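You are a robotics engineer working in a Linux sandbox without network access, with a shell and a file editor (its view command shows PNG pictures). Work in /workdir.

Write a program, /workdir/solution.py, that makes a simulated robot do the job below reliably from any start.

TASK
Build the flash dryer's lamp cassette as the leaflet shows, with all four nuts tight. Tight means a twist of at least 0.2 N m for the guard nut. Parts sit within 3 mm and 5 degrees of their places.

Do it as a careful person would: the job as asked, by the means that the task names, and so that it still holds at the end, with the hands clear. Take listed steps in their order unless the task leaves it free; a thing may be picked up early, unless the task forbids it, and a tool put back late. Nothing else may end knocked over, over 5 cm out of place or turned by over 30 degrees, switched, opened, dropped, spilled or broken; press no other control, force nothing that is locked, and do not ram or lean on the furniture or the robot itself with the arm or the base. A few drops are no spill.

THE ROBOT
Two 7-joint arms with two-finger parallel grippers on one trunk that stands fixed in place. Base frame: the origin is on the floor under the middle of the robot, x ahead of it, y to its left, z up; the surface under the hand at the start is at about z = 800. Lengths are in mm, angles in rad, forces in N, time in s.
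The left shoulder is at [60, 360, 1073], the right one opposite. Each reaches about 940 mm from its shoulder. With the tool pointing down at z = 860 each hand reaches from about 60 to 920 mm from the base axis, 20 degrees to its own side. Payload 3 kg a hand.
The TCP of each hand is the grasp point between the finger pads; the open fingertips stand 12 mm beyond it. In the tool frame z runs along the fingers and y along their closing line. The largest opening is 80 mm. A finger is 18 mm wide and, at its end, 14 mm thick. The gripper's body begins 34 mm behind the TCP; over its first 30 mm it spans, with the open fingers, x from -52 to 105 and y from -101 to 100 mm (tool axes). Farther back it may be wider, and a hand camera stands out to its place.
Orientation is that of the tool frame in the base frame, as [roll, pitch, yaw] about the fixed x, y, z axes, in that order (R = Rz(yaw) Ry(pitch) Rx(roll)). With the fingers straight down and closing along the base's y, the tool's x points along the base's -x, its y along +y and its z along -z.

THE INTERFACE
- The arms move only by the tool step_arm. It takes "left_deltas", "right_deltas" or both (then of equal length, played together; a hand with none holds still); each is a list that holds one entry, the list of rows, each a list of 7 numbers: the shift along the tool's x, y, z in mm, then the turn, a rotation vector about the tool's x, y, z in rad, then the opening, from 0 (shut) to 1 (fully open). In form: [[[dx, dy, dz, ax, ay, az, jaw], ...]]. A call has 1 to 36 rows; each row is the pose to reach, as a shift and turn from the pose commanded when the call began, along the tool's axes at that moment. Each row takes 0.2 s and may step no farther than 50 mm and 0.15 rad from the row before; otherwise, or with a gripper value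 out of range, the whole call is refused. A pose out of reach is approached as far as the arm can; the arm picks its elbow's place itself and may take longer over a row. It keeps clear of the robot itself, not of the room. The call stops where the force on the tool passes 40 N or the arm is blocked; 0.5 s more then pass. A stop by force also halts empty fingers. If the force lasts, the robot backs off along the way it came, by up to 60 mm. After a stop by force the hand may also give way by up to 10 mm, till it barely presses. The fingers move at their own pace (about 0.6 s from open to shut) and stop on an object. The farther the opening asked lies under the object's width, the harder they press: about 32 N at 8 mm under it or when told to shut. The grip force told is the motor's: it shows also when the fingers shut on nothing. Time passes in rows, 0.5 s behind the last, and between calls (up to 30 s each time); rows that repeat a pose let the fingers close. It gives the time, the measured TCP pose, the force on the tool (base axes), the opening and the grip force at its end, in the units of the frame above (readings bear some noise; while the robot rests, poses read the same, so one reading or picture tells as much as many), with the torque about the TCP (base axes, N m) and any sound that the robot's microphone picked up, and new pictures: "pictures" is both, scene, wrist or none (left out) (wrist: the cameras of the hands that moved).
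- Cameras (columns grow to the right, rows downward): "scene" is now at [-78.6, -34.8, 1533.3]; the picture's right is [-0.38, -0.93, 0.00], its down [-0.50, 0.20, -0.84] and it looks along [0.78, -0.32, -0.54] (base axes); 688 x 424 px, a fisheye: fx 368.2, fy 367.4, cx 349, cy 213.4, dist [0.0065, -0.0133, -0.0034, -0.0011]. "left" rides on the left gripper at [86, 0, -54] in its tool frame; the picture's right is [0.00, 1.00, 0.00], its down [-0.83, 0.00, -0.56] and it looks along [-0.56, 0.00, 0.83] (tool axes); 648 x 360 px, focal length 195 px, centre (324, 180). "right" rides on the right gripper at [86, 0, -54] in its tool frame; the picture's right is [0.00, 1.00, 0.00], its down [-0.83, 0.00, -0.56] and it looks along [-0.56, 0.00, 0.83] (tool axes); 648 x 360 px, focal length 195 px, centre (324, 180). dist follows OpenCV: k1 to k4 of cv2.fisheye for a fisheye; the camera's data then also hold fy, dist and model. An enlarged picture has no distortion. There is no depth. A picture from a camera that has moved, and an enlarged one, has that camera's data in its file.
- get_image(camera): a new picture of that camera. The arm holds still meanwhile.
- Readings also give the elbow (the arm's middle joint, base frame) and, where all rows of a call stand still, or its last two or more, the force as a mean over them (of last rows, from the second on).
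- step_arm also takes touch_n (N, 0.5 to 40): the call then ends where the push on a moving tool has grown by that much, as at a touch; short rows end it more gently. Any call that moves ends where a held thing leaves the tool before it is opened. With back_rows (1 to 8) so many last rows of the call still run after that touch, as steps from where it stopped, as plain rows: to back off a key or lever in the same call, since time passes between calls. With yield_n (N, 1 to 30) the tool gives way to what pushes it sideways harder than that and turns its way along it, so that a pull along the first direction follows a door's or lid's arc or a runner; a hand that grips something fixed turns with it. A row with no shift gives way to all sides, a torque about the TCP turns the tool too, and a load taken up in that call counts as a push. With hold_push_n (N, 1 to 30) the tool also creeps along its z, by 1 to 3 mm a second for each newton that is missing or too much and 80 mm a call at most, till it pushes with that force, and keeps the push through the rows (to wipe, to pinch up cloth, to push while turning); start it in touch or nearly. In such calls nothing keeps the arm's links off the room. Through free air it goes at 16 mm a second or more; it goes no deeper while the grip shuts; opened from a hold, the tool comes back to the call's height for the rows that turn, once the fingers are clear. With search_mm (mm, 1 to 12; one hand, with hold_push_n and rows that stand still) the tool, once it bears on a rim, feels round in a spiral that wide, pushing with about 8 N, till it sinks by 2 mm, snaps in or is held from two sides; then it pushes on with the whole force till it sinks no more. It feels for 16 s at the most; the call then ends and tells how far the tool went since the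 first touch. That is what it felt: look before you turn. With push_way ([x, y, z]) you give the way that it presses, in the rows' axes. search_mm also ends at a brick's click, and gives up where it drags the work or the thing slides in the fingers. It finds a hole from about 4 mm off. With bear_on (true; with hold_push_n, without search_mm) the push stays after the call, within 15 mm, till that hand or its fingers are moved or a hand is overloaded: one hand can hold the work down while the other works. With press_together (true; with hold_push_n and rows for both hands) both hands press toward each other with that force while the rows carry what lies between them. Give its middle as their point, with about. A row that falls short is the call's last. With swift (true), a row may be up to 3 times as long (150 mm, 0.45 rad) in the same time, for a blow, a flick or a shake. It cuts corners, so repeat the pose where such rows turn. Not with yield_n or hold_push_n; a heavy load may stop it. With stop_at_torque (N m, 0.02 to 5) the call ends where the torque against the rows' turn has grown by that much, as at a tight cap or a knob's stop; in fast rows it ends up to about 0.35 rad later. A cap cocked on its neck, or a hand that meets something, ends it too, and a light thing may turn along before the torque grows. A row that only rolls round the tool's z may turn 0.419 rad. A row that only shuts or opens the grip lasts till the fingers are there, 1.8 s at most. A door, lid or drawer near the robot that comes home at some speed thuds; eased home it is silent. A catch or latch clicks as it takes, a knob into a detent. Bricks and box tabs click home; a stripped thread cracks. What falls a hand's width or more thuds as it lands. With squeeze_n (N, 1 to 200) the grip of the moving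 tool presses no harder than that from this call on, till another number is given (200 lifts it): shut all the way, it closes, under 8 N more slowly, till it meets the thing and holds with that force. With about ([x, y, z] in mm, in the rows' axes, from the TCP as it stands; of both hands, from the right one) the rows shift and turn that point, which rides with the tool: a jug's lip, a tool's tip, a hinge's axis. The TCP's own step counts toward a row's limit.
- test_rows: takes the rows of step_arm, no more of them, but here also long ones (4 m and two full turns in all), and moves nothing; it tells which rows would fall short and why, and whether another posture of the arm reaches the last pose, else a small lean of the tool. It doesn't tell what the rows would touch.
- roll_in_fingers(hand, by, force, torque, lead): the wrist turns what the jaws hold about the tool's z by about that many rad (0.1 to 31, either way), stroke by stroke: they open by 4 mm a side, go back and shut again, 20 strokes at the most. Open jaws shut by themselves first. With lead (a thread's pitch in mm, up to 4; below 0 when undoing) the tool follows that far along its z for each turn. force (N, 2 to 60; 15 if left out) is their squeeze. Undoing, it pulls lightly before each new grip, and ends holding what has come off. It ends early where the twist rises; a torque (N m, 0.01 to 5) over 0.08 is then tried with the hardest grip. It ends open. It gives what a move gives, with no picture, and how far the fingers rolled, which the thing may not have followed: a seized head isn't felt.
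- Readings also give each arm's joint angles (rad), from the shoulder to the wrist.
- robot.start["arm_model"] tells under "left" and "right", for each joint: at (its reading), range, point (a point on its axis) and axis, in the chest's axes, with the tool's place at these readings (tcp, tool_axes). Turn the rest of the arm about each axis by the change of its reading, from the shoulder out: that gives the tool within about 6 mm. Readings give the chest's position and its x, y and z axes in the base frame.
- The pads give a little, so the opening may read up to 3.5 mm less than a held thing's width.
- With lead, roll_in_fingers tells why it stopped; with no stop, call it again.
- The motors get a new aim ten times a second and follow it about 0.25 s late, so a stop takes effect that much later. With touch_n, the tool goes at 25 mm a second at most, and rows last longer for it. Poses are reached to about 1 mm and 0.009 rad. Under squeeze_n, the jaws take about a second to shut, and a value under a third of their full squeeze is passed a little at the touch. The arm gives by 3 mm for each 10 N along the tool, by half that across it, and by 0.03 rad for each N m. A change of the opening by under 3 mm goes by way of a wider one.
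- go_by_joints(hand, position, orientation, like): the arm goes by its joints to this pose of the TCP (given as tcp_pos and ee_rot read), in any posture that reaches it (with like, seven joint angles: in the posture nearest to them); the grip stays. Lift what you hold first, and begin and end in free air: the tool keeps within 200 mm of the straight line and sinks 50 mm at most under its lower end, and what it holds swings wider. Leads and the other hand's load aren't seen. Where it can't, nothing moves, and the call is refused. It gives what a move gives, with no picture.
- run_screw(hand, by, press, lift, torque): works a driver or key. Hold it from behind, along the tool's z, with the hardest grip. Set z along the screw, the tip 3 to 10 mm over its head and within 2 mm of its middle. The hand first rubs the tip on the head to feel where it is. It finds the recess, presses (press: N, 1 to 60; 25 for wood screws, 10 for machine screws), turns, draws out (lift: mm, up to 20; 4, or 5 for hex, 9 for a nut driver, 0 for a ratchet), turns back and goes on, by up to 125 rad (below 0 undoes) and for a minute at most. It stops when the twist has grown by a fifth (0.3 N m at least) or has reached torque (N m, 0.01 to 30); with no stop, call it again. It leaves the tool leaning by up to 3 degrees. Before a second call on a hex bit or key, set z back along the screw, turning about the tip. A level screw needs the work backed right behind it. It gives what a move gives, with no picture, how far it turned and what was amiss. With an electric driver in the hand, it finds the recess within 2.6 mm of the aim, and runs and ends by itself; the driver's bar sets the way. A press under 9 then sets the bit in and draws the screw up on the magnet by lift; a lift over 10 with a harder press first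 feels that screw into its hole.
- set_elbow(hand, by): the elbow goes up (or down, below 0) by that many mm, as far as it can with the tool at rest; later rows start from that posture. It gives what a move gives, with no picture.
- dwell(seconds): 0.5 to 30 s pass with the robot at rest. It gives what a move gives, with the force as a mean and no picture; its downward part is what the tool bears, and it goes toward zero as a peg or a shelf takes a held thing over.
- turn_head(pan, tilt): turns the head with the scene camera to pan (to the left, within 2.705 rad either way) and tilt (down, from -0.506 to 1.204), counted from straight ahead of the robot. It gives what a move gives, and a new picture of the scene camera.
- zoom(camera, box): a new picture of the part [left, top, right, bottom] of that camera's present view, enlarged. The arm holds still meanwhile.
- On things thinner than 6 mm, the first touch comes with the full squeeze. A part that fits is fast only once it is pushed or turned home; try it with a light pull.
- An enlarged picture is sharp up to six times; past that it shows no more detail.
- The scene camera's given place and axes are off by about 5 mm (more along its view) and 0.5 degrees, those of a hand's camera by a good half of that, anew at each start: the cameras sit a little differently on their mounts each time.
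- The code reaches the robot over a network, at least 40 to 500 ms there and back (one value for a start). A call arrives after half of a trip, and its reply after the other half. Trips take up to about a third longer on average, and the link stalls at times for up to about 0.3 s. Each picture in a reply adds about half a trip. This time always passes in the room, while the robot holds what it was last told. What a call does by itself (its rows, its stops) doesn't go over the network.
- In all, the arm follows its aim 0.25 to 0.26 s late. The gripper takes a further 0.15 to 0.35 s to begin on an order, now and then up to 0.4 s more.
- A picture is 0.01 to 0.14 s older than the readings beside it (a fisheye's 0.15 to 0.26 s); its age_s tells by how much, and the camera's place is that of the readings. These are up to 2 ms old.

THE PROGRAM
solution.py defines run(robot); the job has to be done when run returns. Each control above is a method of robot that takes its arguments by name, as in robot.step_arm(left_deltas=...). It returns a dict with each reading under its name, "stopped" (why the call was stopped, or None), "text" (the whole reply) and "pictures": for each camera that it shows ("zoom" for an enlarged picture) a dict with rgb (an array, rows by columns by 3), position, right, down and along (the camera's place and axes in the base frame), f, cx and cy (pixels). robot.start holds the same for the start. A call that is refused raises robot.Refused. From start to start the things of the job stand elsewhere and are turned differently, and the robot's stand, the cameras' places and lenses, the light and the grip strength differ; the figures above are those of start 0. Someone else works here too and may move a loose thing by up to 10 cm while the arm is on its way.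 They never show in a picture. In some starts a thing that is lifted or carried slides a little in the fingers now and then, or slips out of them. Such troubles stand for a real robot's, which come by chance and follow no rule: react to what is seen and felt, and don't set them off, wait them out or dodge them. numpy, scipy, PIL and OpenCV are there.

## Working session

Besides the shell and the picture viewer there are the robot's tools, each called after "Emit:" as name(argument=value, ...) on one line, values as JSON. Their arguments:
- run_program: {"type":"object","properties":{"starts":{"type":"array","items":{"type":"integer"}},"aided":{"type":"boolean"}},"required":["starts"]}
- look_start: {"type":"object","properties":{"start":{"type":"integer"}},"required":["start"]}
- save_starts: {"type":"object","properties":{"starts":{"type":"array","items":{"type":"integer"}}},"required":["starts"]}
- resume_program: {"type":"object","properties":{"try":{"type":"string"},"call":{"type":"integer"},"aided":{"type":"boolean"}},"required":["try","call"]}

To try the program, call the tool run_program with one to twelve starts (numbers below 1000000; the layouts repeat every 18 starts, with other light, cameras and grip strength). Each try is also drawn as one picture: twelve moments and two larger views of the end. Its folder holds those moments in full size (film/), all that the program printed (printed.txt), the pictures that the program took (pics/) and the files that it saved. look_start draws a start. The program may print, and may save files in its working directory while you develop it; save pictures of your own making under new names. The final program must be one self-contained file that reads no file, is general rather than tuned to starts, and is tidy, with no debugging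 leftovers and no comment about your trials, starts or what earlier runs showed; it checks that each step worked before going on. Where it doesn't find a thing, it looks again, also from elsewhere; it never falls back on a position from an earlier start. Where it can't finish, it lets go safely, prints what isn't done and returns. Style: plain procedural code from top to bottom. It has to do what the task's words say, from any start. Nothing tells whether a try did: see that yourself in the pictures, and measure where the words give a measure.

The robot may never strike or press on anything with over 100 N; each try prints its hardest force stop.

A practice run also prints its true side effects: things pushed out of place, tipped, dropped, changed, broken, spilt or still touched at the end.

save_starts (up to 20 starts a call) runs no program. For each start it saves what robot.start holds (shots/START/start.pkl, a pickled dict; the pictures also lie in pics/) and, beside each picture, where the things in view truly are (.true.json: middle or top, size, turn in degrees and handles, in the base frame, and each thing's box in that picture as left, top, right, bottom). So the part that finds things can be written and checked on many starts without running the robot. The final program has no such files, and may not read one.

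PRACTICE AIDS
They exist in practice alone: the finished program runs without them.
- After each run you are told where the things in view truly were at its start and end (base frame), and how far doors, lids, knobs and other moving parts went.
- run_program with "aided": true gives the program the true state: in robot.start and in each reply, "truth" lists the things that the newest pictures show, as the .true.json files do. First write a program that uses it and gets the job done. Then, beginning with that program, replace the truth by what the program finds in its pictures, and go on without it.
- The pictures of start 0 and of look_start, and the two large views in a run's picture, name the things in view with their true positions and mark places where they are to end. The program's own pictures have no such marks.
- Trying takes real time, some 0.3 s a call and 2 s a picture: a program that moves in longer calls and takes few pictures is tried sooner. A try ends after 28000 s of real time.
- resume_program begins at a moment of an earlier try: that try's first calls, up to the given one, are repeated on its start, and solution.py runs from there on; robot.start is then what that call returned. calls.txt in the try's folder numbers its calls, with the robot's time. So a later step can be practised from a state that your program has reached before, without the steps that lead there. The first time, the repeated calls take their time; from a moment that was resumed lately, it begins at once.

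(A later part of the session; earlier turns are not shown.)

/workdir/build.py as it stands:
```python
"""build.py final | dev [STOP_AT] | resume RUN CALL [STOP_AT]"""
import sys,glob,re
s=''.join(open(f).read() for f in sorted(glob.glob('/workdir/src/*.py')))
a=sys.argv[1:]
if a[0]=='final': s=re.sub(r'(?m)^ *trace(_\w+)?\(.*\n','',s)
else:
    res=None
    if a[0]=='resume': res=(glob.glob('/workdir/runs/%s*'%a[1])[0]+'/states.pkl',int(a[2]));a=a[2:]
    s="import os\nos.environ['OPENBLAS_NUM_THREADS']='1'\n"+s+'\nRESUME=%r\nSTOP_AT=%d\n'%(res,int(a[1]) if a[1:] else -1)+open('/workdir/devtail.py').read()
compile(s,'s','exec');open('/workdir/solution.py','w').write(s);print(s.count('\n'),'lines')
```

```bash
cd /workdir && cat src/f_look.py src/g_plan.py
```

```text
# ---------------------------------------------------------------- looking

MOUNT = pose_of_axes((86.2, 0, -54), (-0.8273, 0, -0.5617), (-0.5617, 0, 0.8273))
MOUNT_LEEWAY = (4, 4, 4, 0.008, 0.008, 0.008, 0.005, 0.003, 0.003)
TILES = [(-90, 370), (-90, -370), (170, 310), (170, -310), (-90, 120), (-90, -120), (130, 0)]
LOOKOUTS = [("left", 130, 330), ("left", 140, 80), ("left", -110, 330), ("left", -90, 80),
            ("right", 140, -100), ("right", 130, -330), ("right", -110, -330), ("right", -90, -100)]


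def corrected(view, x):
    """A view with corrections to its camera's place, turn, focal length and centre."""
    return dict(view, pose=view["pose"] @ pose(x[:3], x[3:6]), f=view["f"] * (1 + x[6]),
                centre=view["centre"] + view["f"] * x[7:9])


def zoom(job, camera, middle, height):
    """A view of the part of a camera's picture around this pixel."""
    size = np.array(job["robot"].start["pictures"][camera]["rgb"].shape[1::-1])
    box = np.round(np.multiply(min(height, size[1]), (1 if camera == "scene" else size[0] / size[1], 1)))
    corner = np.clip(np.round(middle - box / 2), 0, size - box)
    picture = call(job, "zoom", camera=camera, box=[int(v) for v in (*corner, *(corner + box))])["pictures"]["zoom"]
    view = dict(rgb=picture["rgb"], pose=pose_of_axes(picture["position"], picture["down"], picture["along"]),
                f=picture["f"], centre=np.array([picture["cx"], picture["cy"]]) - 0.5,
                fingers=[], slopes={}, board=job["board tints"].get(camera))
    if camera in SIDES:
        job["offsets"][camera].append((tool_now(job, camera) @ MOUNT - view["pose"])[:3, 3])
        view["pose"] = shifted(view["pose"], np.mean(job["offsets"][camera][-12:], axis=0))
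        view["tool"] = view["pose"] @ inverse(MOUNT)
        own = finger_blocks(reading(job, camera, "finger_gap") - 1) + HAND_BLOCKS[:1]
        view["fingers"] = [(model(blocks=own), view["tool"])]
    trace_view(job, camera, view)
    return corrected(view, job["corrections"][camera])


def hand_view(job, hand, points, margin):
    """A view of these points and margin mm around them from a hand's camera."""
    whole = job["robot"].start["pictures"][hand]
    camera = dict(pose=tool_now(job, hand) @ MOUNT, f=whole["f"], centre=np.array([whole["cx"], whole["cy"]]))
    camera = corrected(camera, job["corrections"][hand])
    around = np.vstack([points + margin * way for way in (*np.eye(3), *-np.eye(3))])
    pixels = np.clip(project(camera, around), 0, whole["rgb"].shape[1::-1])
    width, height = np.ptp(pixels, axis=0)
    return zoom(job, hand, (pixels.min(0) + pixels.max(0)) / 2, max(height, width / 1.8, 60))


def whole_view(job, hand):
    return zoom(job, hand, np.zeros(2), np.inf)


def scene_view(job, point, height):
    """A view around a point from the scene camera, this many pixels high."""
    whole = job["scene picture"]
    local = carry(inverse(pose_of_axes(whole["position"], whole["down"], whole["along"])), point)
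    lens = np.array([[whole["f"], 0, whole["cx"]], [0, whole["fy"], whole["cy"]], [0, 0, 1]])
    middle = cv2.fisheye.distortPoints((local[:2] / local[2])[None, None], lens, np.array(whole["dist"]))
    return zoom(job, "scene", middle[0, 0], height)


def face(job, point):
    x, y, z = point - job["scene picture"]["position"]
    reply = call(job, "turn_head", pan=float(np.arctan2(y, x)), tilt=float(np.arctan2(-z, np.hypot(x, y))))
    job["scene picture"] = reply["pictures"]["scene"]
    call(job, "dwell", seconds=0.5)


def locate_bench(job):
    """Find cassette and leaflet roughly, with the scene camera."""
    for x, y in ((700, -50), (700, 250), (700, -350), (550, 0)):
        face(job, np.array([x, y, TABLE_HEIGHT]))
        view = scene_view(job, (x, y, TABLE_HEIGHT), 300)
        job["bench"] = find_bench(view)
        if job["bench"] is not None:
            job["board tints"]["scene"] = board_tint(job, view)
            face(job, job["bench"][:3, 3])
            if locate_leaflet(job):
                return
    raise RuntimeError("the cassette and its leaflet are not to be seen")


def locate_leaflet(job):
    leaflet = find_leaflet(job, scene_view(job, carry(job["bench"], (330, 0, 100)), 200))
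    if leaflet is not None:
        job["leaflet"] = leaflet
        job["fixed"] = fixed_heights(job)
    return leaflet is not None


def within_reach(job, hand, place, spin, lean):
    """A tool pose at this place or nearer, spun from the arm's plane and leaning away from the shoulder."""
    outward = unit((place - shoulder(job, hand)) * (1, 1, 0))
    T = tool_pose(place, np.arctan2(outward[1], outward[0]) + spin, lean * np.cross(outward, UP))
    while posture(job, hand, T)[0] > FULL_STRETCH - 20:
        T = shifted(T, -5 * outward)
    return T


def calibrate_hand(job, hand):
    """Look at the cassette from all sides, and fit how the camera sits and where the cassette is."""
    use_hand(job, hand)
    middle = job["bench"][:3, 3]
    outward = unit((middle - shoulder(job, hand)) * (1, 1, 0))
    views = []
    for spin, lean, short in ((85, 0, 10), (0, 25, 90), (-90, 0, 10), (-180, 25, 20)):
        T = within_reach(job, hand, middle - short * outward + 125 * UP, spin * SIDES[hand] * DEG, lean * DEG)
        travel(job, hand, T, WIDEST)
        views.append(hand_view(job, hand, carry(job["bench"], CASSETTE["skin"]), 8))
    rough = search(views, CASSETTE, [job["bench"]], lattice(((3, 0, 0), 8), ((0, 3, 0), 8)), 6)[0]

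    def bench_at(x):
        return rough @ pose(x[9:12], x[12] * UP)

    x = adjust(lambda x: [(corrected(view, x), CASSETTE, bench_at(x)) for view in views],
               (*MOUNT_LEEWAY, 6, 6, 2, 0.02), (8, 7, 6, 5, 4, 3, 2, 1.5, 1, 1))
    views = [corrected(view, x) for view in views]
    trace('calibrated', hand, x[:3], x[3:9] * 1000, bench_at(x), [agreement([v], CASSETTE, bench_at(x)) for v in views])
    if agreement(views, CASSETTE, bench_at(x))[0] < 0.4:
        return False
    job["corrections"][hand], job["bench"] = x[:9], bench_at(x)
    job["board tints"][hand] = np.median([board_tint(job, view) for view in views], axis=0)
    return True


def scene_views(job):
    use_hand(job, None)
    return [scene_view(job, carry(job["bench"], (x, y, 0)), 112) for x, y in TILES]


def calibrate_scene(job):
    """Fit how the scene camera sits, now that the hands have measured where the cassette is."""
    use_hand(job, None)
    view = scene_view(job, job["bench"][:3, 3], 112)
    rough = search([view], CASSETTE, [job["bench"]], lattice((2 * X, 18), (2 * Y, 14)), 3)[0]
    seen, expected = (project(view, T[:3, 3]) for T in (rough, job["bench"]))
    first = np.zeros(9)
    first[3:5] = (seen - expected)[::-1] * (1, -1) / view["f"]
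    job["corrections"]["scene"] = first + adjust(lambda x: [(corrected(view, first + x), CASSETTE, job["bench"])],
                                                 (5, 5, 8, 0.01, 0.01, 0.01, 0.005, 0.001, 0.001), (5, 3, 2, 1.5, 1))
    trace('scene', job['corrections']['scene'][:3], job['corrections']['scene'][3:] * 1000, agreement([corrected(view, job['corrections']['scene'])], CASSETTE, job['bench']))


def all_found(job):
    return len(job["parts"]) == len(SEATS)


def survey(job):
    """Bring the list of parts up to date: from the scene camera, and from above for what that misses."""
    views = scene_views(job)
    built = [kind for kind in SHAPES if any(is_seated(job, part) for part in parts_of(job, kind))]
    for part in job["parts"]:
        if part["kind"] in built[:-1] and is_seated(job, part):
            continue
        shape, others = SHAPES[part["kind"]], obstacles(job, part["pose"], part)
        near = showing(views, shape, part["pose"])
        if near and agreement(near, shape, part["pose"], others)[1] > 25:
            T = refine(near, shape, part["pose"], (1, 1, *FLAT[2:5], 0.01), (2.5, 1.5, 1), others)
            if not is_there(near, part["kind"], T, others):
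                forget(job, part)
    find_parts(job, views)
    for hand, x, y in LOOKOUTS:
        if not all_found(job):
            use_hand(job, hand)
            travel(job, hand, within_reach(job, hand, carry(job["bench"], (x, y, 180)), 0, 0), WIDEST)
            middles = carry(job["bench"], list(itertools.product((x - 65, x + 65), (y - 60, y + 60), [0])))
            find_parts(job, [hand_view(job, hand, middle, 90) for middle in middles])
    job["surveyed"] = True


def refit_small(part, view, others):
    """A saddle's or nut's pose in a first close view. The earlier view helps to tell which side is up."""
    kind, shape, before = part["kind"], SHAPES[part["kind"]], part["pose"]
    eye = (part["views"] + [view])[0]["pose"][:3, 3]
    sight = pose_of_axes(eye, Y, before[:3, 3] - eye)[:3, :3].T
    turns = [turned(before, k * DEG * UP) for k in (0, -8, 8)]
    T = search([view], shape, turns, lattice(*zip(2 * sight, (4, 4, 10))), 2, others)[0]
    T = best_refined([view], shape, [T], FREE, others)
    lies = products(turns_about(X, (0, 90, 180, 270)), turns_about(UP, (0, 90) if kind == "saddle" else (0,)))
    fits = []
    for lie in (*lies, *products(turns_about(Y, (90, 270)), turns_about(UP, (0, 90)))):
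        pairs = [([v], best_refined([v], shape, [P @ lie], FREE, others))
                 for v, P in zip([view] + part["views"], (T, before))]
        fits.append((sum(merit(views, shape, P, others) for views, P in pairs), pairs[0][1]))
    return max(fits, key=lambda fit: fit[0])[1]


def refit(job, part, view, rough):
    """Fit a part's pose to a new view. Tells whether that shows the part there.

    A single view tells heights poorly, so the part is taken to lie level unless it clearly does not.
    """
    kind, shape, T = part["kind"], SHAPES[part["kind"]], part["pose"]
    ground, others = terrain(job, part), obstacles(job, T, part)
    views = [view] if rough else part["views"] + [view]
    rests = []
    if rough and kind in SMALL:
        T = refit_small(part, view, others)
    else:
        rests = [fit_long(job, ground, views, kind, T[:3, 3], yaw_of(T))] if rough else []
        T = best_refined(views, shape, [T, *rests], FREE if kind in SMALL else (3, 3, 3, 0.03, 0.03, 0.1), others)
    trace('  refit', kind, part['pose'], '->', T, merit(views, shape, T, others))
    if not is_seated(job, dict(part, pose=T)):
        rests += rests_along(job, ground, shape, turned(T, righting(T)), view["pose"][:3, 3])
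        rest = best_refined(views, shape, rests, FLAT, others)
        near = distance(rest, T) + shape["radius"] * turn_between(rest, T) < (3 if kind in SMALL else 6)
        sunk = headroom(job, ground, carry(T, shape["skin"]), -3).min() < -3
        trace('  rests', rest, near, sunk, merit(views, shape, rest, others))
        if near or merit(views, shape, rest, others) > (0.4 if sunk else 0.9) * merit(views, shape, T, others):
            T = rest
    part["pose"], part["views"] = T, to_keep([view])
    return is_there([view], kind, T, others)


def check_part(job, hand, part, rough):
    """Look at a part with a hand's camera. If it is not there, it is struck off the list."""
    kind, T = part["kind"], part["pose"]
    views = [hand_view(job, hand, carry(T, SHAPES[kind]["skin"]), 28 if rough else 14)]
    if refit(job, part, views[0], rough):
        return True
    forget(job, part)
    if kind in SMALL:
        T = fit_small(job, terrain(job), views, kind, T[:3, 3])
    else:
        T = fit_long(job, terrain(job), views, kind, T[:3, 3], yaw_of(T))
    if is_there(views, kind, T, obstacles(job, T)):
        part["pose"] = T
        job["parts"].append(part)
        return True
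    job["surveyed"] = False
    return False


def check_grip(job, hand):
    """Fit how the held part sits in the fingers, and where the cassette under it is by now."""
    part = job["held"]
    kind, shape = part["kind"], SHAPES[part["kind"]]
    skin = carry(tool_now(job, hand) @ inverse(part["grip"]), shape["skin"])
    close = skin if kind in SMALL else carry(tool_now(job, hand), [(0, 0, 10), (100, 0, 10)])
    views = [whole_view(job, hand), hand_view(job, hand, np.vstack([close, close - 25 * UP]), 12)]
    tool = views[-1]["tool"]
    frame = pose_of_axes(tool[:3, 3], tool[:3, 1], pad_upward(tool))
    T = tool @ inverse(part["grip"])
    others = [(CASSETTE, job["bench"])]
    pitches = [turned(T, k * (4 if kind in SMALL else 1.5) * DEG * tool[:3, 1], tool[:3, 3]) for k in range(-6, 7)]
    shifts = lattice((frame[:3, 0], 12), (frame[:3, 2], 11)) - 7 * frame[:3, 2]
    slid, tipped = (search(views, shape, poses, shifts, 1, others)[0] for poses in ([T], pitches))
    fits = []
    for start, doubt in ((T, 0), (slid, 0.05), (tipped, 0.15)):
        T = refine(views, shape, start, (2, 0.5, 2, 0.01, 0.03, 0.01), (2, 1.5, 1, 0.6), others, frame)
        share, count = agreement(views, shape, T, others, 0.6)
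        fits.append((share * count / (count + 15) - doubt, T))
    T = max(fits, key=lambda fit: fit[0])[1]
    trace('  grip', inverse(part['grip']), '->', inverse(tool) @ T, [fit[0] for fit in fits])
    if is_there(views, kind, T, others):
        part["grip"] = inverse(T) @ tool
    follow_bench(job, views, [(shape, T)])


def follow_bench(job, views, others):
    """The board can creep on the table: fit the cassette anew, and move what is built with it."""
    others = others + [(SHAPES[part["kind"]], part["pose"]) for part in job["parts"]]
    bench = refine(views, CASSETTE, job["bench"], (0.5, 0.5, 0.01, 1e-4, 1e-4, 0.001), (2, 1.2, 0.8), others)
    trace('  bench', (bench - job['bench'])[:3, 3], yaw_of(bench) * 1000, agreement(views, CASSETTE, bench, others))
    if agreement(views, CASSETTE, bench, others)[0] > 0.35:
        for part in [part for part in job["parts"] if is_seated(job, part)]:
            part["pose"] = bench @ inverse(job["bench"]) @ part["pose"]
        job["bench"] = bench


# ---------------------------------------------------------------- choosing grips and places

def grips_of(kind, closings, middle, pitches, depths, slides=(0,), shifts=(0,)):
    """Tool poses in a part's frame, each with its width and its cost.

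    The fingers close along one of the closings and reach the middle at one of the depths (best first).
    Slides run along the part, shifts across the fingers. The tips must bite below a lamp's axis; where they
    barely do, they go right down to the ground.
    """
    hand = model(blocks=[box + [[-4], [4]] for box in HAND_BLOCKS])
    grips = []
    for number, ((closing, width), pitch) in enumerate(itertools.product(closings, pitches)):
        square = pose_of_axes(middle, closing, X if closing[2] else -UP)
        for depth, slide, shift in itertools.product(depths, slides, shifts):
            T = square @ pose((slide, 0, 0), (0, pitch * DEG, 0)) @ pose((shift, 0, -depth))
            skin = carry(inverse(T), SHAPES[kind]["skin"])
            clear = kind in SMALL or np.isinf(first_hit(hand, skin, np.tile(200 * UP, (len(skin), 1)))).all()
            bite = -carry(T, FINGER_CORNERS)[:, 2].min() if kind == "lamp" else np.inf
            if clear and bite > 1.5:
                cost = ((depth - depths[0]) / 4) ** 2 + (slide / 30) ** 2 + abs(shift) / 4 + 8 / bite
                room = 0 if kind == "lamp" and depth > 9 else 1
                grips.append(dict(pose=T, width=width, cost=cost, room=room, family=(number, slide)))
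    return grips


HAND_CORNERS = cloud(HAND_BLOCKS, 300)
FINGER_CORNERS = cloud(finger_blocks(0.01)[::3], 300)
ALL_ROUND = range(0, 360, 5)
GRIPS = dict(
    saddle=grips_of("saddle", [(X, 20), (Y, 24), (UP, 24), (-UP, 24)], (0, 0, 0), ALL_ROUND, (7, 10, 14),
                    shifts=(0, -4, 4)),
    nut=grips_of("nut", [(Y, 26)], (0, 0, 2.5), ALL_ROUND, (4, 6, 8, 10), shifts=(0, -3, 3)),
    lamp=grips_of("lamp", [(Y, 13)], (0, 0, 0), range(-40, 41, 5), (4, 7, 8.5, 10, 11.5), range(-66, 67, 22))
    + grips_of("lamp", [(Y, 10)], (0, 0, 0), range(-40, 41, 5), (7, 8.5, 10, 11.5), (-89, 89), (0, -5, 5)),
    bar=grips_of("bar", [(Y, 18)], (0, 0, 0), range(-30, 31, 5), (8.5, 10.5), range(-40, 41, 10))
    + grips_of("bar", [(UP, 10)], (0, 0, 0), range(60, 121, 10), (6, 9)),
    guard=grips_of("guard", [(X, 12)], (0, 0, 4), range(-35, 36, 5), (2, 5), range(-30, 31, 15)))
SETTING_TURNS = products(turns_about(UP, range(0, 360, 15)), DOWN @ turns_about(Y, range(-45, 46, 5)))
RELEASE_GAP, DETOUR_COST = 7.0, 5.0
PUSH_STOPS = (-5, 0, 10, 20, 30, 40, 50, 60)


def rough_costs(job, ground, hand, tools, gap):
    """The strain of tool poses; inf also where a corner of the hand would lie in the ground."""
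    costs = strain(job, hand, tools)
    fine = np.isfinite(costs)
    corners = np.vstack([spread(FINGER_CORNERS, gap), HAND_CORNERS])
    points = corners @ tools[fine][:, :3, :3].transpose(0, 2, 1) + tools[fine][:, None, :3, 3]
    costs[fine] += np.where(headroom(job, ground, points, 2).min(1) > -0.5, 0, np.inf)
    return costs


def cheapest_first(costs):
    return np.argsort(costs)[:np.isfinite(costs).sum()]


def free_spots(job, ground, kind):
    """Some points of the board that have room for a part and that both hands reach, with their costs."""
    bare = (abs(ground[0] - level(job, BOARD_TOP)) < 1.5).astype(np.uint8)
    outline = np.ones(np.ptp(SHAPES[kind]["skin"][:, :2], axis=0).astype(int), np.uint8)
    room = cv2.distanceTransform(cv2.erode(bare, outline) | cv2.erode(bare, outline.T), cv2.DIST_L2, 5)[::5, ::5]
    points = np.moveaxis(np.mgrid[0:MAP_SIZE[0]:5, 0:MAP_SIZE[1]:5], 0, -1) + job["bench"][:2, 3] + MAP_CORNER
    far = np.max([np.linalg.norm(points - shoulder(job, hand)[:2], axis=2) for hand in SIDES], axis=0)
    costs = np.where(room > 5, np.maximum(38 - room, 0) / 6 + np.maximum(far - 760, 0) / 20 + far / 1000, np.inf)
    spots = []
    while len(spots) < 6 and np.isfinite(costs.min()):
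        cell = peak(-costs)
        spots.append((np.append(points[cell], level(job, BOARD_TOP)), costs[cell]))
        costs[np.linalg.norm(points - points[cell], axis=2) < 50] = np.inf
    return spots


def put_aside(job, ground, hand, kind, grip, width, slack=0):
    """The best way to set a held part down on the board, as near to upright as it can be, or None.

    A part left on its side is best taken up again with its top toward the robot. The hand may lack slack mm of room.
    """
    turns = SETTING_TURNS @ pose(turn=-turn_of(grip))
    tips = np.arccos(np.minimum(abs(turns[:, 2, :3]).max(1), 1))
    costs = np.choose(1 - np.round(turns[:, 2, 2]).astype(int), (0, 9 + 3 * turns[:, 0, 2], 16))
    steady = tips < (26 if kind in SMALL else 4) * DEG
    turns, costs = turns[steady], (costs + (tips / (20 * DEG)) ** 2)[steady]
    turns[:, 2, 3] = -(SHAPES[kind]["skin"] @ turns[:, 2, :3].T).min(0)
    if "spots" not in ground:
        ground["spots"] = free_spots(job, ground, kind)
    places = products([pose(point) for point, _ in ground["spots"]], turns)
    costs = np.add.outer([cost for _, cost in ground["spots"]], costs).ravel()
    tools = raised(places @ grip, slack)
    costs += rough_costs(job, ground, hand, tools, width + 2 * RELEASE_GAP)
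    for k in cheapest_first(costs):
        below = carry(places[k], SHAPES[kind]["skin"]) * (1, 1, 0) + level(job, BOARD_TOP) * UP
        if (headroom(job, ground, below, 12).min() > -1.5 and headroom(job, ground, below, -3).max() < 1.5
                and room_for_hand(job, ground, hand, tools[k], width + 2 * RELEASE_GAP) > 1):
            return dict(place=places[k], seat=None, cost=costs[k] + DETOUR_COST)
    return None


def put_in(job, ground, hand, seat, grip, width, slack=0):
    """The best way to put a held part in its seat, or None. A nut must also be turned there."""
    places = job["bench"] @ seat[1] @ SYMMETRIES[seat[0]]
    angles, weight = ((0, -40, -80, -120), 5) if seat[0] == "nut" else ((0,), 2)
    tools = raised(places[:, None] @ turns_about(UP, angles) @ grip, slack)
    costs = weight * rough_costs(job, ground, hand, tools, width + RELEASE_GAP).mean(1)
    for k in cheapest_first(costs):
        if all(room_for_hand(job, ground, hand, T, width + RELEASE_GAP) > 1 for T in tools[k]):
            return dict(place=places[k], seat=seat, cost=costs[k])
    return None


def ways_to_grip(job, ground, hand, kind, T):
    """For each grip and each way to take it on a part at T: the tool's pose, its cost and the part's width.

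    A saddle may be gripped askew: it turns as the fingers shut.
    """
    skews = np.array((0, -12, 12, -24, 24) if kind == "saddle" else (0,)) * DEG
    lies = products([turned(T, skew * UP) for skew in skews], SYMMETRIES[kind])
    skews = np.repeat(abs(skews), len(SYMMETRIES[kind]))
    poses, costs, widths = (np.array([grip[key] for grip in GRIPS[kind]]) for key in ("pose", "cost", "width"))
    tools = lies @ poses[:, None]
    costs = rough_costs(job, ground, hand, tools, widths.max()) + np.add.outer(costs, 6 * skews)
    return tools, costs, np.add.outer(widths, 20 * skews)


def best_pick(job, ground, hand, grip, tools, costs, widths):
    """The cheapest way to take a grip with room for the open fingers: its cost, tool pose and opening."""
    best = (np.inf, None, None)
    for k in cheapest_first(costs):
        for spare, margin, extra in ((14, 4, 0), (10, 4, 0.4), (7, 3, 1), (6, 2, 2)):
            if costs[k] + extra < best[0] and all(room_for_hand(job, ground, hand, tools[k], gap, margin) > grip["room"]
                                                  for gap in (widths[k] + spare, grip["width"])):
                best = (costs[k] + extra, tools[k], widths[k] + spare)
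    return best


def can_grip(job, ground, kind, T):
    for hand in SIDES:
        tools, costs, widths = ways_to_grip(job, ground, hand, kind, T)
        for k in cheapest_first(costs.min(1)):
            if best_pick(job, ground, hand, GRIPS[kind][k], tools[k], costs[k], widths[k])[0] < np.inf:
                return True
    return False


def plan_move(job, ground, hand, part, seat, limit, near=None):
    """The best way under a limit of cost for a hand to bring a part to the seat or, without one, aside.

    A grip like the pose near is preferred.
    """
    kind, grips = part["kind"], GRIPS[part["kind"]]
    tools, costs, widths = ways_to_grip(job, ground, hand, kind, part["pose"])
    costs += 2 * part["tries"] + 0.5 * (hand != job["hand"]) + (0 if seat else 3 * part["detours"])
    if near is not None:
        costs += 0.3 * np.linalg.norm(tools[..., :3, 0] - near[:3, 0], axis=-1)
    best, served = None, set()
    for k in cheapest_first(costs.min(1)):
        grip = grips[k]
        if costs[k].min() + (0 if seat else DETOUR_COST) >= limit:
            break
        if grip["family"] in served:
            continue
        if seat:
            put = put_in(job, ground, hand, seat, grip["pose"], grip["width"])
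        else:
            put = put_aside(job, ground, hand, kind, grip["pose"], grip["width"])
        if put:
            cost, tool, opening = best_pick(job, ground, hand, grip, tools[k], costs[k], widths[k])
            if cost < costs[k].min() + 0.5:
                served.add(grip["family"])
            if cost + put["cost"] < limit:
                limit = cost + put["cost"]
                best = dict(hand=hand, part=part, tool=tool, opening=opening, grip=grip, seat=seat, cost=limit)
    return best


def best_move(job, parts, hands, seat=None, near=None):
    """The best move of any of these parts toward a seat, straight or by way of the board, or None."""
    grounds = [terrain(job, part) for part in parts]
    best = None
    for goal in (seat, None):
        for (part, ground), hand in itertools.product(zip(parts, grounds), hands):
            if goal is None or goal[0] == part["kind"]:
                best = plan_move(job, ground, hand, part, goal, best["cost"] if best else np.inf, near) or best
    return best


def pushing_pose(yaw, lean, height):
    """A tool pose in which the shut fingers, moving along x, meet a thing of this height that stands at the origin."""
    T = tool_pose(np.zeros(3), yaw, lean)
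    x, y, z = carry(T, FINGER_POINTS).T
    return shifted(T, (-x[z < z.min() + height].max(), -y[z < z.min() + 5].mean(), -z.min()))


def best_push(job, ground, skin, way):
    """How the fingertips best push a part this way: the hand and its poses as far as it gets, or None."""
    middle, height = (skin.min(0) + skin.max(0)) / 2, np.ptp(skin[:, 2])
    back = pose_of_axes(middle + way * ((skin - middle) @ way).min() + (2.5 - height / 2) * UP, np.cross(UP, way), UP)
    width = np.ptp(skin @ back[:3, 1])
    leans = [np.zeros(3), *(lean for angle in range(5, 46, 5) for lean in ring((0, 0, 0), UP, angle * DEG, 12))]
    tools, flaws = [], []
    for yaw, lean in itertools.product(np.arange(0, 360, 30) * DEG, leans):
        T = pushing_pose(yaw, lean, height - 3)
        for aside in (0, -0.2, 0.2, -0.4, 0.4):
            tools.append(back @ shifted(T, aside * width * Y))
            flaws.append(4 * abs(np.sin(2 * yaw)) + 12 * abs(aside))
    best, limit = None, np.inf
    for hand in SIDES:
        costs = rough_costs(job, ground, hand, np.array(tools), SHUT) + flaws
        for k in cheapest_first(costs):
            if costs[k] - len(PUSH_STOPS) >= limit:
                break
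            path = list(itertools.takewhile(
                lambda T: strain(job, hand, T) < np.inf and room_for_hand(job, ground, hand, T, SHUT) > 1,
                (shifted(tools[k], stop * way) for stop in PUSH_STOPS)))
            if len(path) > 2 and costs[k] - len(path) < limit:
                best, limit = (hand, path), costs[k] - len(path)
    return best


def freeing_push(job, part):
    """The first push on the shortest way, straight or round one corner, to where a part can be gripped, or None."""
    kind, ground = part["kind"], terrain(job, part)
    skin = carry(part["pose"], SHAPES[kind]["skin"])
    ways = (pose(turn=yaw_of(part["pose"]) * UP) @ turns_about(UP, (0, 90, 180, 270)))[:, :3, 0]
    pushes = [best_push(job, ground, skin, way) for way in ways]
    lengths = (10, 20, 40, 60, 80, *range(120, 441, 40))
    routes = itertools.product(lengths, (0, *lengths), [k for k in range(4) if pushes[k]], (1, 3))
    for first, second, k, turn in sorted(routes, key=lambda route: route[0] + 2 * route[1] + 80 * (route[1] > 0)):
        corner = first * ways[k]
        end = corner + second * ways[k - turn]
        route = np.vstack([np.linspace(0, corner, 12), np.linspace(corner, end, 12)])
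        if (headroom(job, ground, skin + route[:, None], -3).min() > -2
                and headroom(job, ground, part["pose"][:3, 3] + end, -10) < 18
                and all(can_grip(job, ground, kind, shifted(part["pose"], end + 3 * way)) for way in ways)
                and (not second or best_push(job, ground, skin + corner, ways[k - turn]))):
            hand, path = pushes[k]
            return hand, path[:first // 10 + 2]
    return None
```

```bash
cd /workdir && python3 build.py dev && cat devtail.py && cat audit.py && free -m
```

```text
2037 lines


import resource, pickle, time, os, sys
cv2.setNumThreads(1)
LOG = open('log.txt', 'w'); DEV = dict(calls=0, t=0.0, t0=time.time(), views=0)
def fmt(a):
    if isinstance(a, np.ndarray) and a.shape == (4, 4):
        return '<%.1f %.1f %.1f y%.1f t%.1f>' % (*a[:3, 3], np.degrees(np.arctan2(a[1, 0], a[0, 0])), np.degrees(np.arccos(np.clip(a[2, 2], -1, 1))))
    if isinstance(a, np.ndarray) and a.shape == (): a = float(a)
    if isinstance(a, (float, np.floating)): return '%.2f' % a if abs(a) < 100 else '%.0f' % a
    if isinstance(a, (tuple, list, np.ndarray)): return '(' + ' '.join(fmt(x) for x in a) + ')'
    return str(a)
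def trace(*a): print('%d %.0f' % (DEV['calls'], DEV['t']), *[fmt(x) for x in a], file=LOG, flush=True)
USUAL = ('tcp_pos', 'ee_rot', 'contact_force', 'wrist_torque', 'finger_gap', 'gripper_force', 'joint angles', 'elbow', 'mean force', 'chest', 'head pan', 'joints allow', 'picture', 'stops so far')
def trace_call(job, control, arguments, reply):
    DEV['calls'] += 1; DEV['t'] = reply.get('t', DEV['t'])
    if reply.get('truth'): DEV['truth'] = reply['truth']
    odd = [l[:150] for l in reply['text'].split('\n') if l and not l.startswith('t:') and not any(u in l[:45] for u in USUAL)]
    odd = ['touch' + l[14:17] if 'changed by as much as was asked' in l else l for l in odd]
    if odd and control != 'zoom': trace('    !', control, *odd)
def trace_view(job, camera, view):
    v = {k: x for k, x in corrected(view, job['corrections'][camera]).items() if k not in ('rgb', 'slopes', 'fingers')}
    v.update(camera=camera, call=DEV['calls'], gap=job['readings'].get(camera + '_finger_gap'), sum=int(view['rgb'].sum()), truth=DEV.pop('truth', None))
    with open('views.pkl', 'ab') as f: pickle.dump(v, f)
def trace_state(job):
    keep = {k: v for k, v in job.items() if k not in ('robot', 'readings', 'fixed', 'parts', 'scene picture')}
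    keep['parts'] = [dict(p, views=[]) for p in job['parts']]; keep['scene picture'] = dict(job['scene picture'], rgb=None)
    with open('states.pkl', 'ab') as f: pickle.dump((DEV['calls'], keep), f)
    trace('STATE', len(open_seats(job)), 'open; real %.0f cpu %.0f mem %d' % (time.time() - DEV['t0'], time.process_time(), resource.getrusage(0).ru_maxrss / 1e3))
    score = (len(open_seats(job)), sum(bool(p.get('tight')) for p in job['parts'])); DEV['idle'] = DEV.get('idle', 0) + 1 if score == DEV.get('score') else 0; DEV['score'] = score
    if DEV['idle'] > 8 or os.path.exists('/workdir/STOP'): raise RuntimeError('dev: no progress')
    if len(open_seats(job)) <= STOP_AT: use_hand(job, None); raise RuntimeError('dev stop')
if RESUME:
    def prepare(job):
        with open(RESUME[0], 'rb') as f:
            while True:
                n, keep = pickle.load(f)
                if n == RESUME[1]: break
        job.update(keep); job['fixed'] = fixed_heights(job); DEV['calls'] = n
        job['robot'].start['pictures'] = pickle.load(open('/workdir/shots/0/start.pkl', 'rb'))['pictures']
        call(job, 'dwell', seconds=0.5)
import sys,glob,re,pickle,numpy as np
from dev import unpickle
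for d in sorted(sum([glob.glob('runs/%s*'%a) for a in sys.argv[1:]],[])):
    L=open(d+'/log.txt').read().split('\n');print('==',d,[l for l in L if 'STATE' in l][-1], open(d+'/printed.txt').read().split('\n')[:-1])
    seq='';last=None
    for l in L:
        w=l.split()
        if len(w)<3: continue
        if w[2]=='STATE':
            if w[3]!=last: seq+=' '
            last=w[3]
        if w[2]=='PLAN': seq+=w[4][0].upper() if w[3]=='left' else w[4][0]
        if w[2]=='FREE': seq+='>' if 'None' not in l else '?'
        if w[2]=='put': seq+='+' if w[3]=='True' else '_'
        if w[2]=='TIGHTEN': seq+='t'
    print('  ',seq)
    for l in L:
        if '!' in l:
            s=re.sub(r'touch ?\d+ ?','',l.split('!')[1]).replace('step_arm','').strip()
            if s and not re.search('torque|^turn_head|^dwell|it sank and bears',s): print('    ',l.split()[0],s[:130])
    print('   twists',[l.split('twists')[1].strip(' ()').split()[-3:] for l in L if 'twists' in l])
    S=unpickle(d+'/states.pkl');b0=S[0][1]['bench']
    print('   creep',[np.round((k['bench']-b0)[:2,3],1).tolist() for c,k in [S[len(S)//2]]+S[-7:-1]])
               total        used        free      shared  buff/cache   available
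Mem:            3984         369        3456          13         400        3614
Swap:              0           0           0
```

Emit:
run_program(starts=[32,33,35,36,40,48,55])

```text
start 32: the program ran to its end; ended at 2750 s after 2186 calls; force stops 0; side effects: none; picture: runs/027_start32/film.png
truly, at the start (base frame, mm): lamp saddle middle [674.0, 272.0, 824.0], turned 70.0 degrees; lamp saddle middle [901.0, 266.0, 812.0], turned 11.0 degrees; lamp saddle middle [680.0, 186.0, 824.0], turned -65.0 degrees; lamp saddle middle [793.0, 271.0, 824.0], turned -67.0 degrees; lamp saddle middle [714.0, 436.0, 810.0], turned -103.0 degrees; lamp saddle middle [536.0, 147.0, 824.0], turned -32.0 degrees; lamp saddle middle [620.0, 369.0, 824.0], turned -141.0 degrees; lamp saddle middle [871.0, 216.0, 812.0], turned -117.0 degrees; quartz lamp middle [716.0, 280.0, 829.0], turned -90.0 degrees; quartz lamp middle [754.0, 280.0, 829.0], turned -90.0 degrees; quartz lamp middle [840.0, 51.0, 818.0], turned -80.0 degrees; quartz lamp middle [830.0, 280.0, 829.0], turned -90.0 degrees; keeper bar middle [547.0, 280.0, 825.0], turned -90.0 degrees; keeper bar middle [547.0, -240.0, 825.0], turned -90.0 degrees; lamp guard middle [736.0, -269.0, 822.0], turned 6.0 degrees; guard nut middle [537.0, -386.0, 808.0], turned -159.0 degrees
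truly, at the end (base frame, mm): lamp saddle middle [730.0, 108.0, 832.0], turned 90.0 degrees; lamp saddle middle [654.0, -67.0, 832.0], turned -90.0 degrees; lamp saddle middle [616.0, 109.0, 832.0], turned -90.0 degrees; lamp saddle middle [654.0, 108.0, 832.0], turned -90.0 degrees; lamp saddle middle [616.0, -67.0, 832.0], turned -90.0 degrees; lamp saddle middle [730.0, -67.0, 832.0], turned 90.0 degrees; lamp saddle middle [692.0, 108.0, 832.0], turned -90.0 degrees; lamp saddle middle [692.0, -67.0, 832.0], turned -90.0 degrees; quartz lamp middle [654.0, 20.0, 838.0], turned -90.0 degrees; quartz lamp middle [692.0, 20.0, 838.0], turned -90.0 degrees; quartz lamp middle [617.0, 20.0, 838.0], turned -90.0 degrees; quartz lamp middle [730.0, 21.0, 838.0], turned -90.0 degrees; keeper bar middle [672.0, -67.0, 849.0], turned 0.0 degrees; keeper bar middle [673.0, 109.0, 849.0], turned 0.0 degrees; lamp guard middle [673.0, 20.0, 864.0], turned 90.0 degrees; guard nut middle [761.0, -67.0, 870.0], turned -158.0 degrees
a nut slipped out of the fingers
4 of 4 nuts are tight

start 33: the program ran to its end; ended at 191 s after 83 calls; force stops 0; side effects: none; picture: runs/027_start33/film.png
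truly, at the start (base frame, mm): lamp saddle middle [812.0, 61.0, 824.0], turned -157.0 degrees; lamp saddle middle [583.0, 348.0, 824.0], turned -168.0 degrees; lamp saddle middle [682.0, 134.0, 824.0], turned -80.0 degrees; lamp saddle middle [601.0, 301.0, 824.0], turned 0.0 degrees; lamp saddle middle [623.0, 137.0, 824.0], turned -98.0 degrees; lamp saddle middle [657.0, 382.0, 812.0], turned -13.0 degrees; lamp saddle middle [522.0, -33.0, 824.0], turned -135.0 degrees; lamp saddle middle [708.0, 398.0, 812.0], turned 62.0 degrees; quartz lamp middle [716.0, 230.0, 829.0], turned -90.0 degrees; quartz lamp middle [754.0, 230.0, 829.0], turned -90.0 degrees; quartz lamp middle [792.0, 230.0, 829.0], turned -90.0 degrees; quartz lamp middle [895.0, 257.0, 806.0], turned 95.0 degrees; keeper bar middle [547.0, 230.0, 825.0], turned -90.0 degrees; keeper bar middle [547.0, -290.0, 825.0], turned -90.0 degrees; lamp guard middle [745.0, -290.0, 822.0], turned -90.0 degrees; guard nut middle [500.0, -132.0, 808.0], turned 12.0 degrees
truly, at the end (base frame, mm): lamp saddle middle [812.0, 61.0, 824.0], turned -157.0 degrees; lamp saddle middle [583.0, 348.0, 824.0], turned -168.0 degrees; lamp saddle middle [682.0, 134.0, 824.0], turned -80.0 degrees; lamp saddle middle [601.0, 301.0, 824.0], turned 0.0 degrees; lamp saddle middle [623.0, 137.0, 824.0], turned -98.0 degrees; lamp saddle middle [657.0, 382.0, 812.0], turned -13.0 degrees; lamp saddle middle [522.0, -33.0, 824.0], turned -135.0 degrees; lamp saddle middle [708.0, 398.0, 812.0], turned 62.0 degrees; quartz lamp middle [716.0, 230.0, 829.0], turned -90.0 degrees; quartz lamp middle [754.0, 230.0, 829.0], turned -90.0 degrees; quartz lamp middle [792.0, 230.0, 829.0], turned -90.0 degrees; quartz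 lamp middle [895.0, 257.0, 806.0], turned 95.0 degrees; keeper bar middle [547.0, 230.0, 825.0], turned -90.0 degrees; keeper bar middle [547.0, -290.0, 825.0], turned -90.0 degrees; lamp guard middle [745.0, -290.0, 822.0], turned -90.0 degrees; guard nut middle [500.0, -132.0, 808.0], turned 12.0 degrees
stopped: dev: no progress
not done: 8 saddle(s) not in place
not done: 4 lamp(s) not in place
not done: 2 bar(s) not in place
not done: 1 guard(s) not in place
not done: 4 nut(s) not in place
0 of 4 nuts are tight

start 35: the program ran to its end; ended at 1127 s after 723 calls; force stops 0; side effects: lc nut1 on the floor; picture: runs/027_start35/film.png
truly, at the start (base frame, mm): lamp saddle middle [667.0, 308.0, 812.0], turned 97.0 degrees; lamp saddle middle [567.0, 304.0, 812.0], turned -148.0 degrees; lamp saddle middle [681.0, 148.0, 824.0], turned -177.0 degrees; lamp saddle middle [835.0, 244.0, 824.0], turned 92.0 degrees; lamp saddle middle [630.0, 284.0, 810.0], turned -83.0 degrees; lamp saddle middle [596.0, 99.0, 824.0], turned -67.0 degrees; lamp saddle middle [503.0, 41.0, 819.0], turned -133.0 degrees; lamp saddle middle [617.0, 201.0, 824.0], turned -111.0 degrees; quartz lamp middle [716.0, 130.0, 829.0], turned -90.0 degrees; quartz lamp middle [754.0, 130.0, 829.0], turned -90.0 degrees; quartz lamp middle [792.0, 130.0, 829.0], turned -90.0 degrees; quartz lamp middle [836.0, 103.0, 818.0], turned 101.0 degrees; keeper bar middle [547.0, 130.0, 825.0], turned -90.0 degrees; keeper bar middle [547.0, -390.0, 825.0], turned -90.0 degrees; lamp guard middle [758.0, -496.0, 822.0], turned -20.0 degrees; guard nut middle [821.0, -285.0, 820.0], turned 172.0 degrees
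truly, at the end (base frame, mm): lamp saddle middle [618.0, -43.0, 832.0], turned 90.0 degrees; lamp saddle middle [656.0, -43.0, 832.0], turned -90.0 degrees; lamp saddle middle [693.0, -219.0, 832.0], turned 90.0 degrees; lamp saddle middle [656.0, -219.0, 832.0], turned 90.0 degrees; lamp saddle middle [617.0, -219.0, 832.0], turned -90.0 degrees; lamp saddle middle [731.0, -42.0, 832.0], turned -90.0 degrees; lamp saddle middle [731.0, -218.0, 832.0], turned 90.0 degrees; lamp saddle middle [694.0, -43.0, 832.0], turned 90.0 degrees; quartz lamp middle [732.0, -130.0, 838.0], turned -90.0 degrees; quartz lamp middle [694.0, -132.0, 838.0], turned -90.0 degrees; quartz lamp middle [655.0, -132.0, 838.0], turned -90.0 degrees; quartz lamp middle [618.0, -131.0, 838.0], turned 90.0 degrees; keeper bar middle [674.0, -42.0, 849.0], turned -180.0 degrees; keeper bar middle [674.0, -219.0, 849.0], turned 180.0 degrees; lamp guard middle [675.0, -130.0, 864.0], turned 90.0 degrees; guard nut middle [763.0, -43.0, 876.0], turned 100.0 degrees
a nut slipped out of the fingers
stopped: a nut is not to be found
not done: 1 nut(s) not in place
0 of 4 nuts are tight

start 36: the program ran to its end; ended at 1444 s after 753 calls; force stops 0; side effects: none; picture: runs/027_start36/film.png
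truly, at the start (base frame, mm): lamp saddle middle [613.0, 317.0, 824.0], turned 0.0 degrees; lamp saddle middle [877.0, 242.0, 812.0], turned -93.0 degrees; lamp saddle middle [519.0, -24.0, 824.0], turned -120.0 degrees; lamp saddle middle [851.0, -9.0, 824.0], turned 154.0 degrees; lamp saddle middle [522.0, 82.0, 824.0], turned 53.0 degrees; lamp saddle middle [684.0, 380.0, 812.0], turned -10.0 degrees; lamp saddle middle [887.0, 296.0, 812.0], turned -88.0 degrees; lamp saddle middle [758.0, 376.0, 812.0], turned 96.0 degrees; quartz lamp middle [716.0, 230.0, 829.0], turned -90.0 degrees; quartz lamp middle [754.0, 230.0, 829.0], turned -90.0 degrees; quartz lamp middle [792.0, 230.0, 829.0], turned -90.0 degrees; quartz lamp middle [774.0, 102.0, 818.0], turned 180.0 degrees; keeper bar middle [547.0, 230.0, 825.0], turned -90.0 degrees; keeper bar middle [547.0, -290.0, 825.0], turned -90.0 degrees; lamp guard middle [745.0, -290.0, 822.0], turned -90.0 degrees; guard nut middle [866.0, -134.0, 811.0], turned -68.0 degrees
truly, at the end (base frame, mm): lamp saddle middle [693.0, 57.0, 832.0], turned 90.0 degrees; lamp saddle middle [617.0, 57.0, 832.0], turned 89.0 degrees; lamp saddle middle [732.0, -119.0, 832.0], turned -90.0 degrees; lamp saddle middle [656.0, -119.0, 832.0], turned 90.0 degrees; lamp saddle middle [731.0, 57.0, 832.0], turned 90.0 degrees; lamp saddle middle [655.0, 57.0, 832.0], turned 90.0 degrees; lamp saddle middle [618.0, -119.0, 832.0], turned -92.0 degrees; lamp saddle middle [694.0, -119.0, 832.0], turned 90.0 degrees; quartz lamp middle [656.0, -32.0, 838.0], turned -90.0 degrees; quartz lamp middle [693.0, -32.0, 838.0], turned -90.0 degrees; quartz lamp middle [732.0, -32.0, 838.0], turned -90.0 degrees; quartz lamp middle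 [617.0, -32.0, 838.0], turned 90.0 degrees; keeper bar middle [675.0, 57.0, 849.0], turned 0.0 degrees; keeper bar middle [675.0, -119.0, 849.0], turned 0.0 degrees; lamp guard middle [674.0, -31.0, 864.0], turned -90.0 degrees; guard nut middle [586.0, 57.0, 870.0], turned -110.0 degrees
a saddle slipped out of the fingers
4 of 4 nuts are tight

start 40: the program ran to its end; ended at 956 s after 435 calls; force stops 0; side effects: none; picture: runs/027_start40/film.png
truly, at the start (base frame, mm): lamp saddle middle [602.0, -35.0, 824.0], turned -177.0 degrees; lamp saddle middle [905.0, 91.0, 812.0], turned -59.0 degrees; lamp saddle middle [871.0, 171.0, 812.0], turned 150.0 degrees; lamp saddle middle [627.0, 103.0, 824.0], turned 40.0 degrees; lamp saddle middle [502.0, 191.0, 818.0], turned 123.0 degrees; lamp saddle middle [536.0, -179.0, 824.0], turned 179.0 degrees; lamp saddle middle [705.0, 78.0, 824.0], turned -123.0 degrees; lamp saddle middle [670.0, 34.0, 824.0], turned -155.0 degrees; quartz lamp middle [652.0, 236.0, 807.0], turned 3.0 degrees; quartz lamp middle [754.0, 80.0, 829.0], turned -90.0 degrees; quartz lamp middle [792.0, 80.0, 829.0], turned -90.0 degrees; quartz lamp middle [867.0, -98.0, 806.0], turned 91.0 degrees; keeper bar middle [547.0, 80.0, 825.0], turned -90.0 degrees; keeper bar middle [547.0, -440.0, 825.0], turned -90.0 degrees; lamp guard middle [745.0, -440.0, 822.0], turned -90.0 degrees; guard nut middle [583.0, -438.0, 820.0], turned -1.0 degrees
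truly, at the end (base frame, mm): lamp saddle middle [656.0, -92.0, 832.0], turned 90.0 degrees; lamp saddle middle [618.0, -268.0, 832.0], turned -91.0 degrees; lamp saddle middle [656.0, -269.0, 832.0], turned 90.0 degrees; lamp saddle middle [732.0, -92.0, 832.0], turned -90.0 degrees; lamp saddle middle [694.0, -269.0, 832.0], turned 91.0 degrees; lamp saddle middle [732.0, -268.0, 832.0], turned 90.0 degrees; lamp saddle middle [618.0, -92.0, 832.0], turned 90.0 degrees; lamp saddle middle [694.0, -92.0, 832.0], turned 90.0 degrees; quartz lamp middle [657.0, -182.0, 838.0], turned 90.0 degrees; quartz lamp middle [732.0, -179.0, 838.0], turned -90.0 degrees; quartz lamp middle [694.0, -181.0, 838.0], turned -90.0 degrees; quartz lamp middle [874.0, 106.0, 807.0], turned 87.0 degrees; keeper bar middle [547.0, 80.0, 825.0], turned -90.0 degrees; keeper bar middle [547.0, -440.0, 825.0], turned -90.0 degrees; lamp guard middle [745.0, -440.0, 822.0], turned -90.0 degrees; guard nut middle [583.0, -438.0, 820.0], turned -1.0 degrees
stopped: dev: no progress
not done: 1 lamp(s) not in place
not done: 2 bar(s) not in place
not done: 1 guard(s) not in place
not done: 4 nut(s) not in place
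0 of 4 nuts are tight

start 48: the program ran to its end; ended at 1144 s after 482 calls; force stops 0; side effects: none; picture: runs/027_start48/film.png
truly, at the start (base frame, mm): lamp saddle middle [537.0, 201.0, 812.0], turned 96.0 degrees; lamp saddle middle [903.0, 175.0, 824.0], turned 36.0 degrees; lamp saddle middle [879.0, -16.0, 824.0], turned -93.0 degrees; lamp saddle middle [711.0, 213.0, 824.0], turned -145.0 degrees; lamp saddle middle [837.0, 381.0, 810.0], turned 105.0 degrees; lamp saddle middle [541.0, 301.0, 810.0], turned -161.0 degrees; lamp saddle middle [577.0, 40.0, 824.0], turned -9.0 degrees; lamp saddle middle [638.0, 358.0, 824.0], turned -168.0 degrees; quartz lamp middle [766.0, 230.0, 829.0], turned -90.0 degrees; quartz lamp middle [804.0, 230.0, 829.0], turned -90.0 degrees; quartz lamp middle [842.0, 230.0, 829.0], turned -90.0 degrees; quartz lamp middle [957.0, 309.0, 807.0], turned -60.0 degrees; keeper bar middle [597.0, 230.0, 825.0], turned -90.0 degrees; keeper bar middle [597.0, -290.0, 825.0], turned -90.0 degrees; lamp guard middle [818.0, -321.0, 822.0], turned -88.0 degrees; guard nut middle [621.0, -457.0, 808.0], turned -110.0 degrees
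truly, at the end (base frame, mm): lamp saddle middle [537.0, 201.0, 812.0], turned 96.0 degrees; lamp saddle middle [904.0, 175.0, 824.0], turned 36.0 degrees; lamp saddle middle [880.0, -16.0, 824.0], turned -93.0 degrees; lamp saddle middle [650.0, 139.0, 824.0], turned -150.0 degrees; lamp saddle middle [837.0, 381.0, 810.0], turned 105.0 degrees; lamp saddle middle [541.0, 301.0, 810.0], turned -161.0 degrees; lamp saddle middle [578.0, 40.0, 824.0], turned -9.0 degrees; lamp saddle middle [639.0, 358.0, 824.0], turned -168.0 degrees; quartz lamp middle [766.0, 230.0, 829.0], turned -90.0 degrees; quartz lamp middle [804.0, 230.0, 829.0], turned -90.0 degrees; quartz lamp middle [842.0, 230.0, 829.0], turned -90.0 degrees; quartz lamp middle [957.0, 309.0, 807.0], turned -60.0 degrees; keeper bar middle [598.0, 230.0, 825.0], turned -90.0 degrees; keeper bar middle [597.0, -290.0, 825.0], turned -90.0 degrees; lamp guard middle [818.0, -321.0, 822.0], turned -88.0 degrees; guard nut middle [621.0, -457.0, 808.0], turned -110.0 degrees
stopped: dev: no progress
not done: 8 saddle(s) not in place
not done: 4 lamp(s) not in place
not done: 2 bar(s) not in place
not done: 1 guard(s) not in place
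not done: 4 nut(s) not in place
0 of 4 nuts are tight

start 55: the program ran to its end; ended at 1383 s after 713 calls; force stops 0; side effects: none; picture: runs/027_start55/film.png
truly, at the start (base frame, mm): lamp saddle middle [603.0, 92.0, 824.0], turned 72.0 degrees; lamp saddle middle [501.0, 33.0, 812.0], turned -97.0 degrees; lamp saddle middle [810.0, -74.0, 824.0], turned 58.0 degrees; lamp saddle middle [833.0, -153.0, 824.0], turned -18.0 degrees; lamp saddle middle [583.0, 339.0, 812.0], turned -94.0 degrees; lamp saddle middle [884.0, 236.0, 812.0], turned -110.0 degrees; lamp saddle middle [688.0, 345.0, 812.0], turned 167.0 degrees; lamp saddle middle [876.0, -14.0, 812.0], turned 116.0 degrees; quartz lamp middle [716.0, 180.0, 829.0], turned -90.0 degrees; quartz lamp middle [754.0, 180.0, 829.0], turned -90.0 degrees; quartz lamp middle [792.0, 180.0, 829.0], turned -90.0 degrees; quartz lamp middle [830.0, 180.0, 829.0], turned -90.0 degrees; keeper bar middle [547.0, 180.0, 825.0], turned -90.0 degrees; keeper bar middle [547.0, -340.0, 825.0], turned -90.0 degrees; lamp guard middle [720.0, -340.0, 822.0], turned -118.0 degrees; guard nut middle [495.0, -316.0, 808.0], turned 4.0 degrees
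truly, at the end (base frame, mm): lamp saddle middle [618.0, 8.0, 832.0], turned -90.0 degrees; lamp saddle middle [694.0, 8.0, 832.0], turned -90.0 degrees; lamp saddle middle [732.0, -167.0, 832.0], turned 90.0 degrees; lamp saddle middle [655.0, 8.0, 832.0], turned -90.0 degrees; lamp saddle middle [656.0, -168.0, 832.0], turned -90.0 degrees; lamp saddle middle [694.0, -167.0, 832.0], turned -90.0 degrees; lamp saddle middle [731.0, 8.0, 832.0], turned -90.0 degrees; lamp saddle middle [618.0, -168.0, 832.0], turned -90.0 degrees; quartz lamp middle [732.0, -80.0, 838.0], turned -90.0 degrees; quartz lamp middle [694.0, -80.0, 838.0], turned -90.0 degrees; quartz lamp middle [655.0, -80.0, 838.0], turned -90.0 degrees; quartz lamp middle [618.0, -81.0, 838.0], turned -90.0 degrees; keeper bar middle [675.0, 9.0, 849.0], turned 0.0 degrees; keeper bar middle [675.0, -168.0, 849.0], turned -180.0 degrees; lamp guard middle [675.0, -79.0, 864.0], turned -90.0 degrees; guard nut middle [763.0, -167.0, 870.0], turned 81.0 degrees
4 of 4 nuts are tight
```

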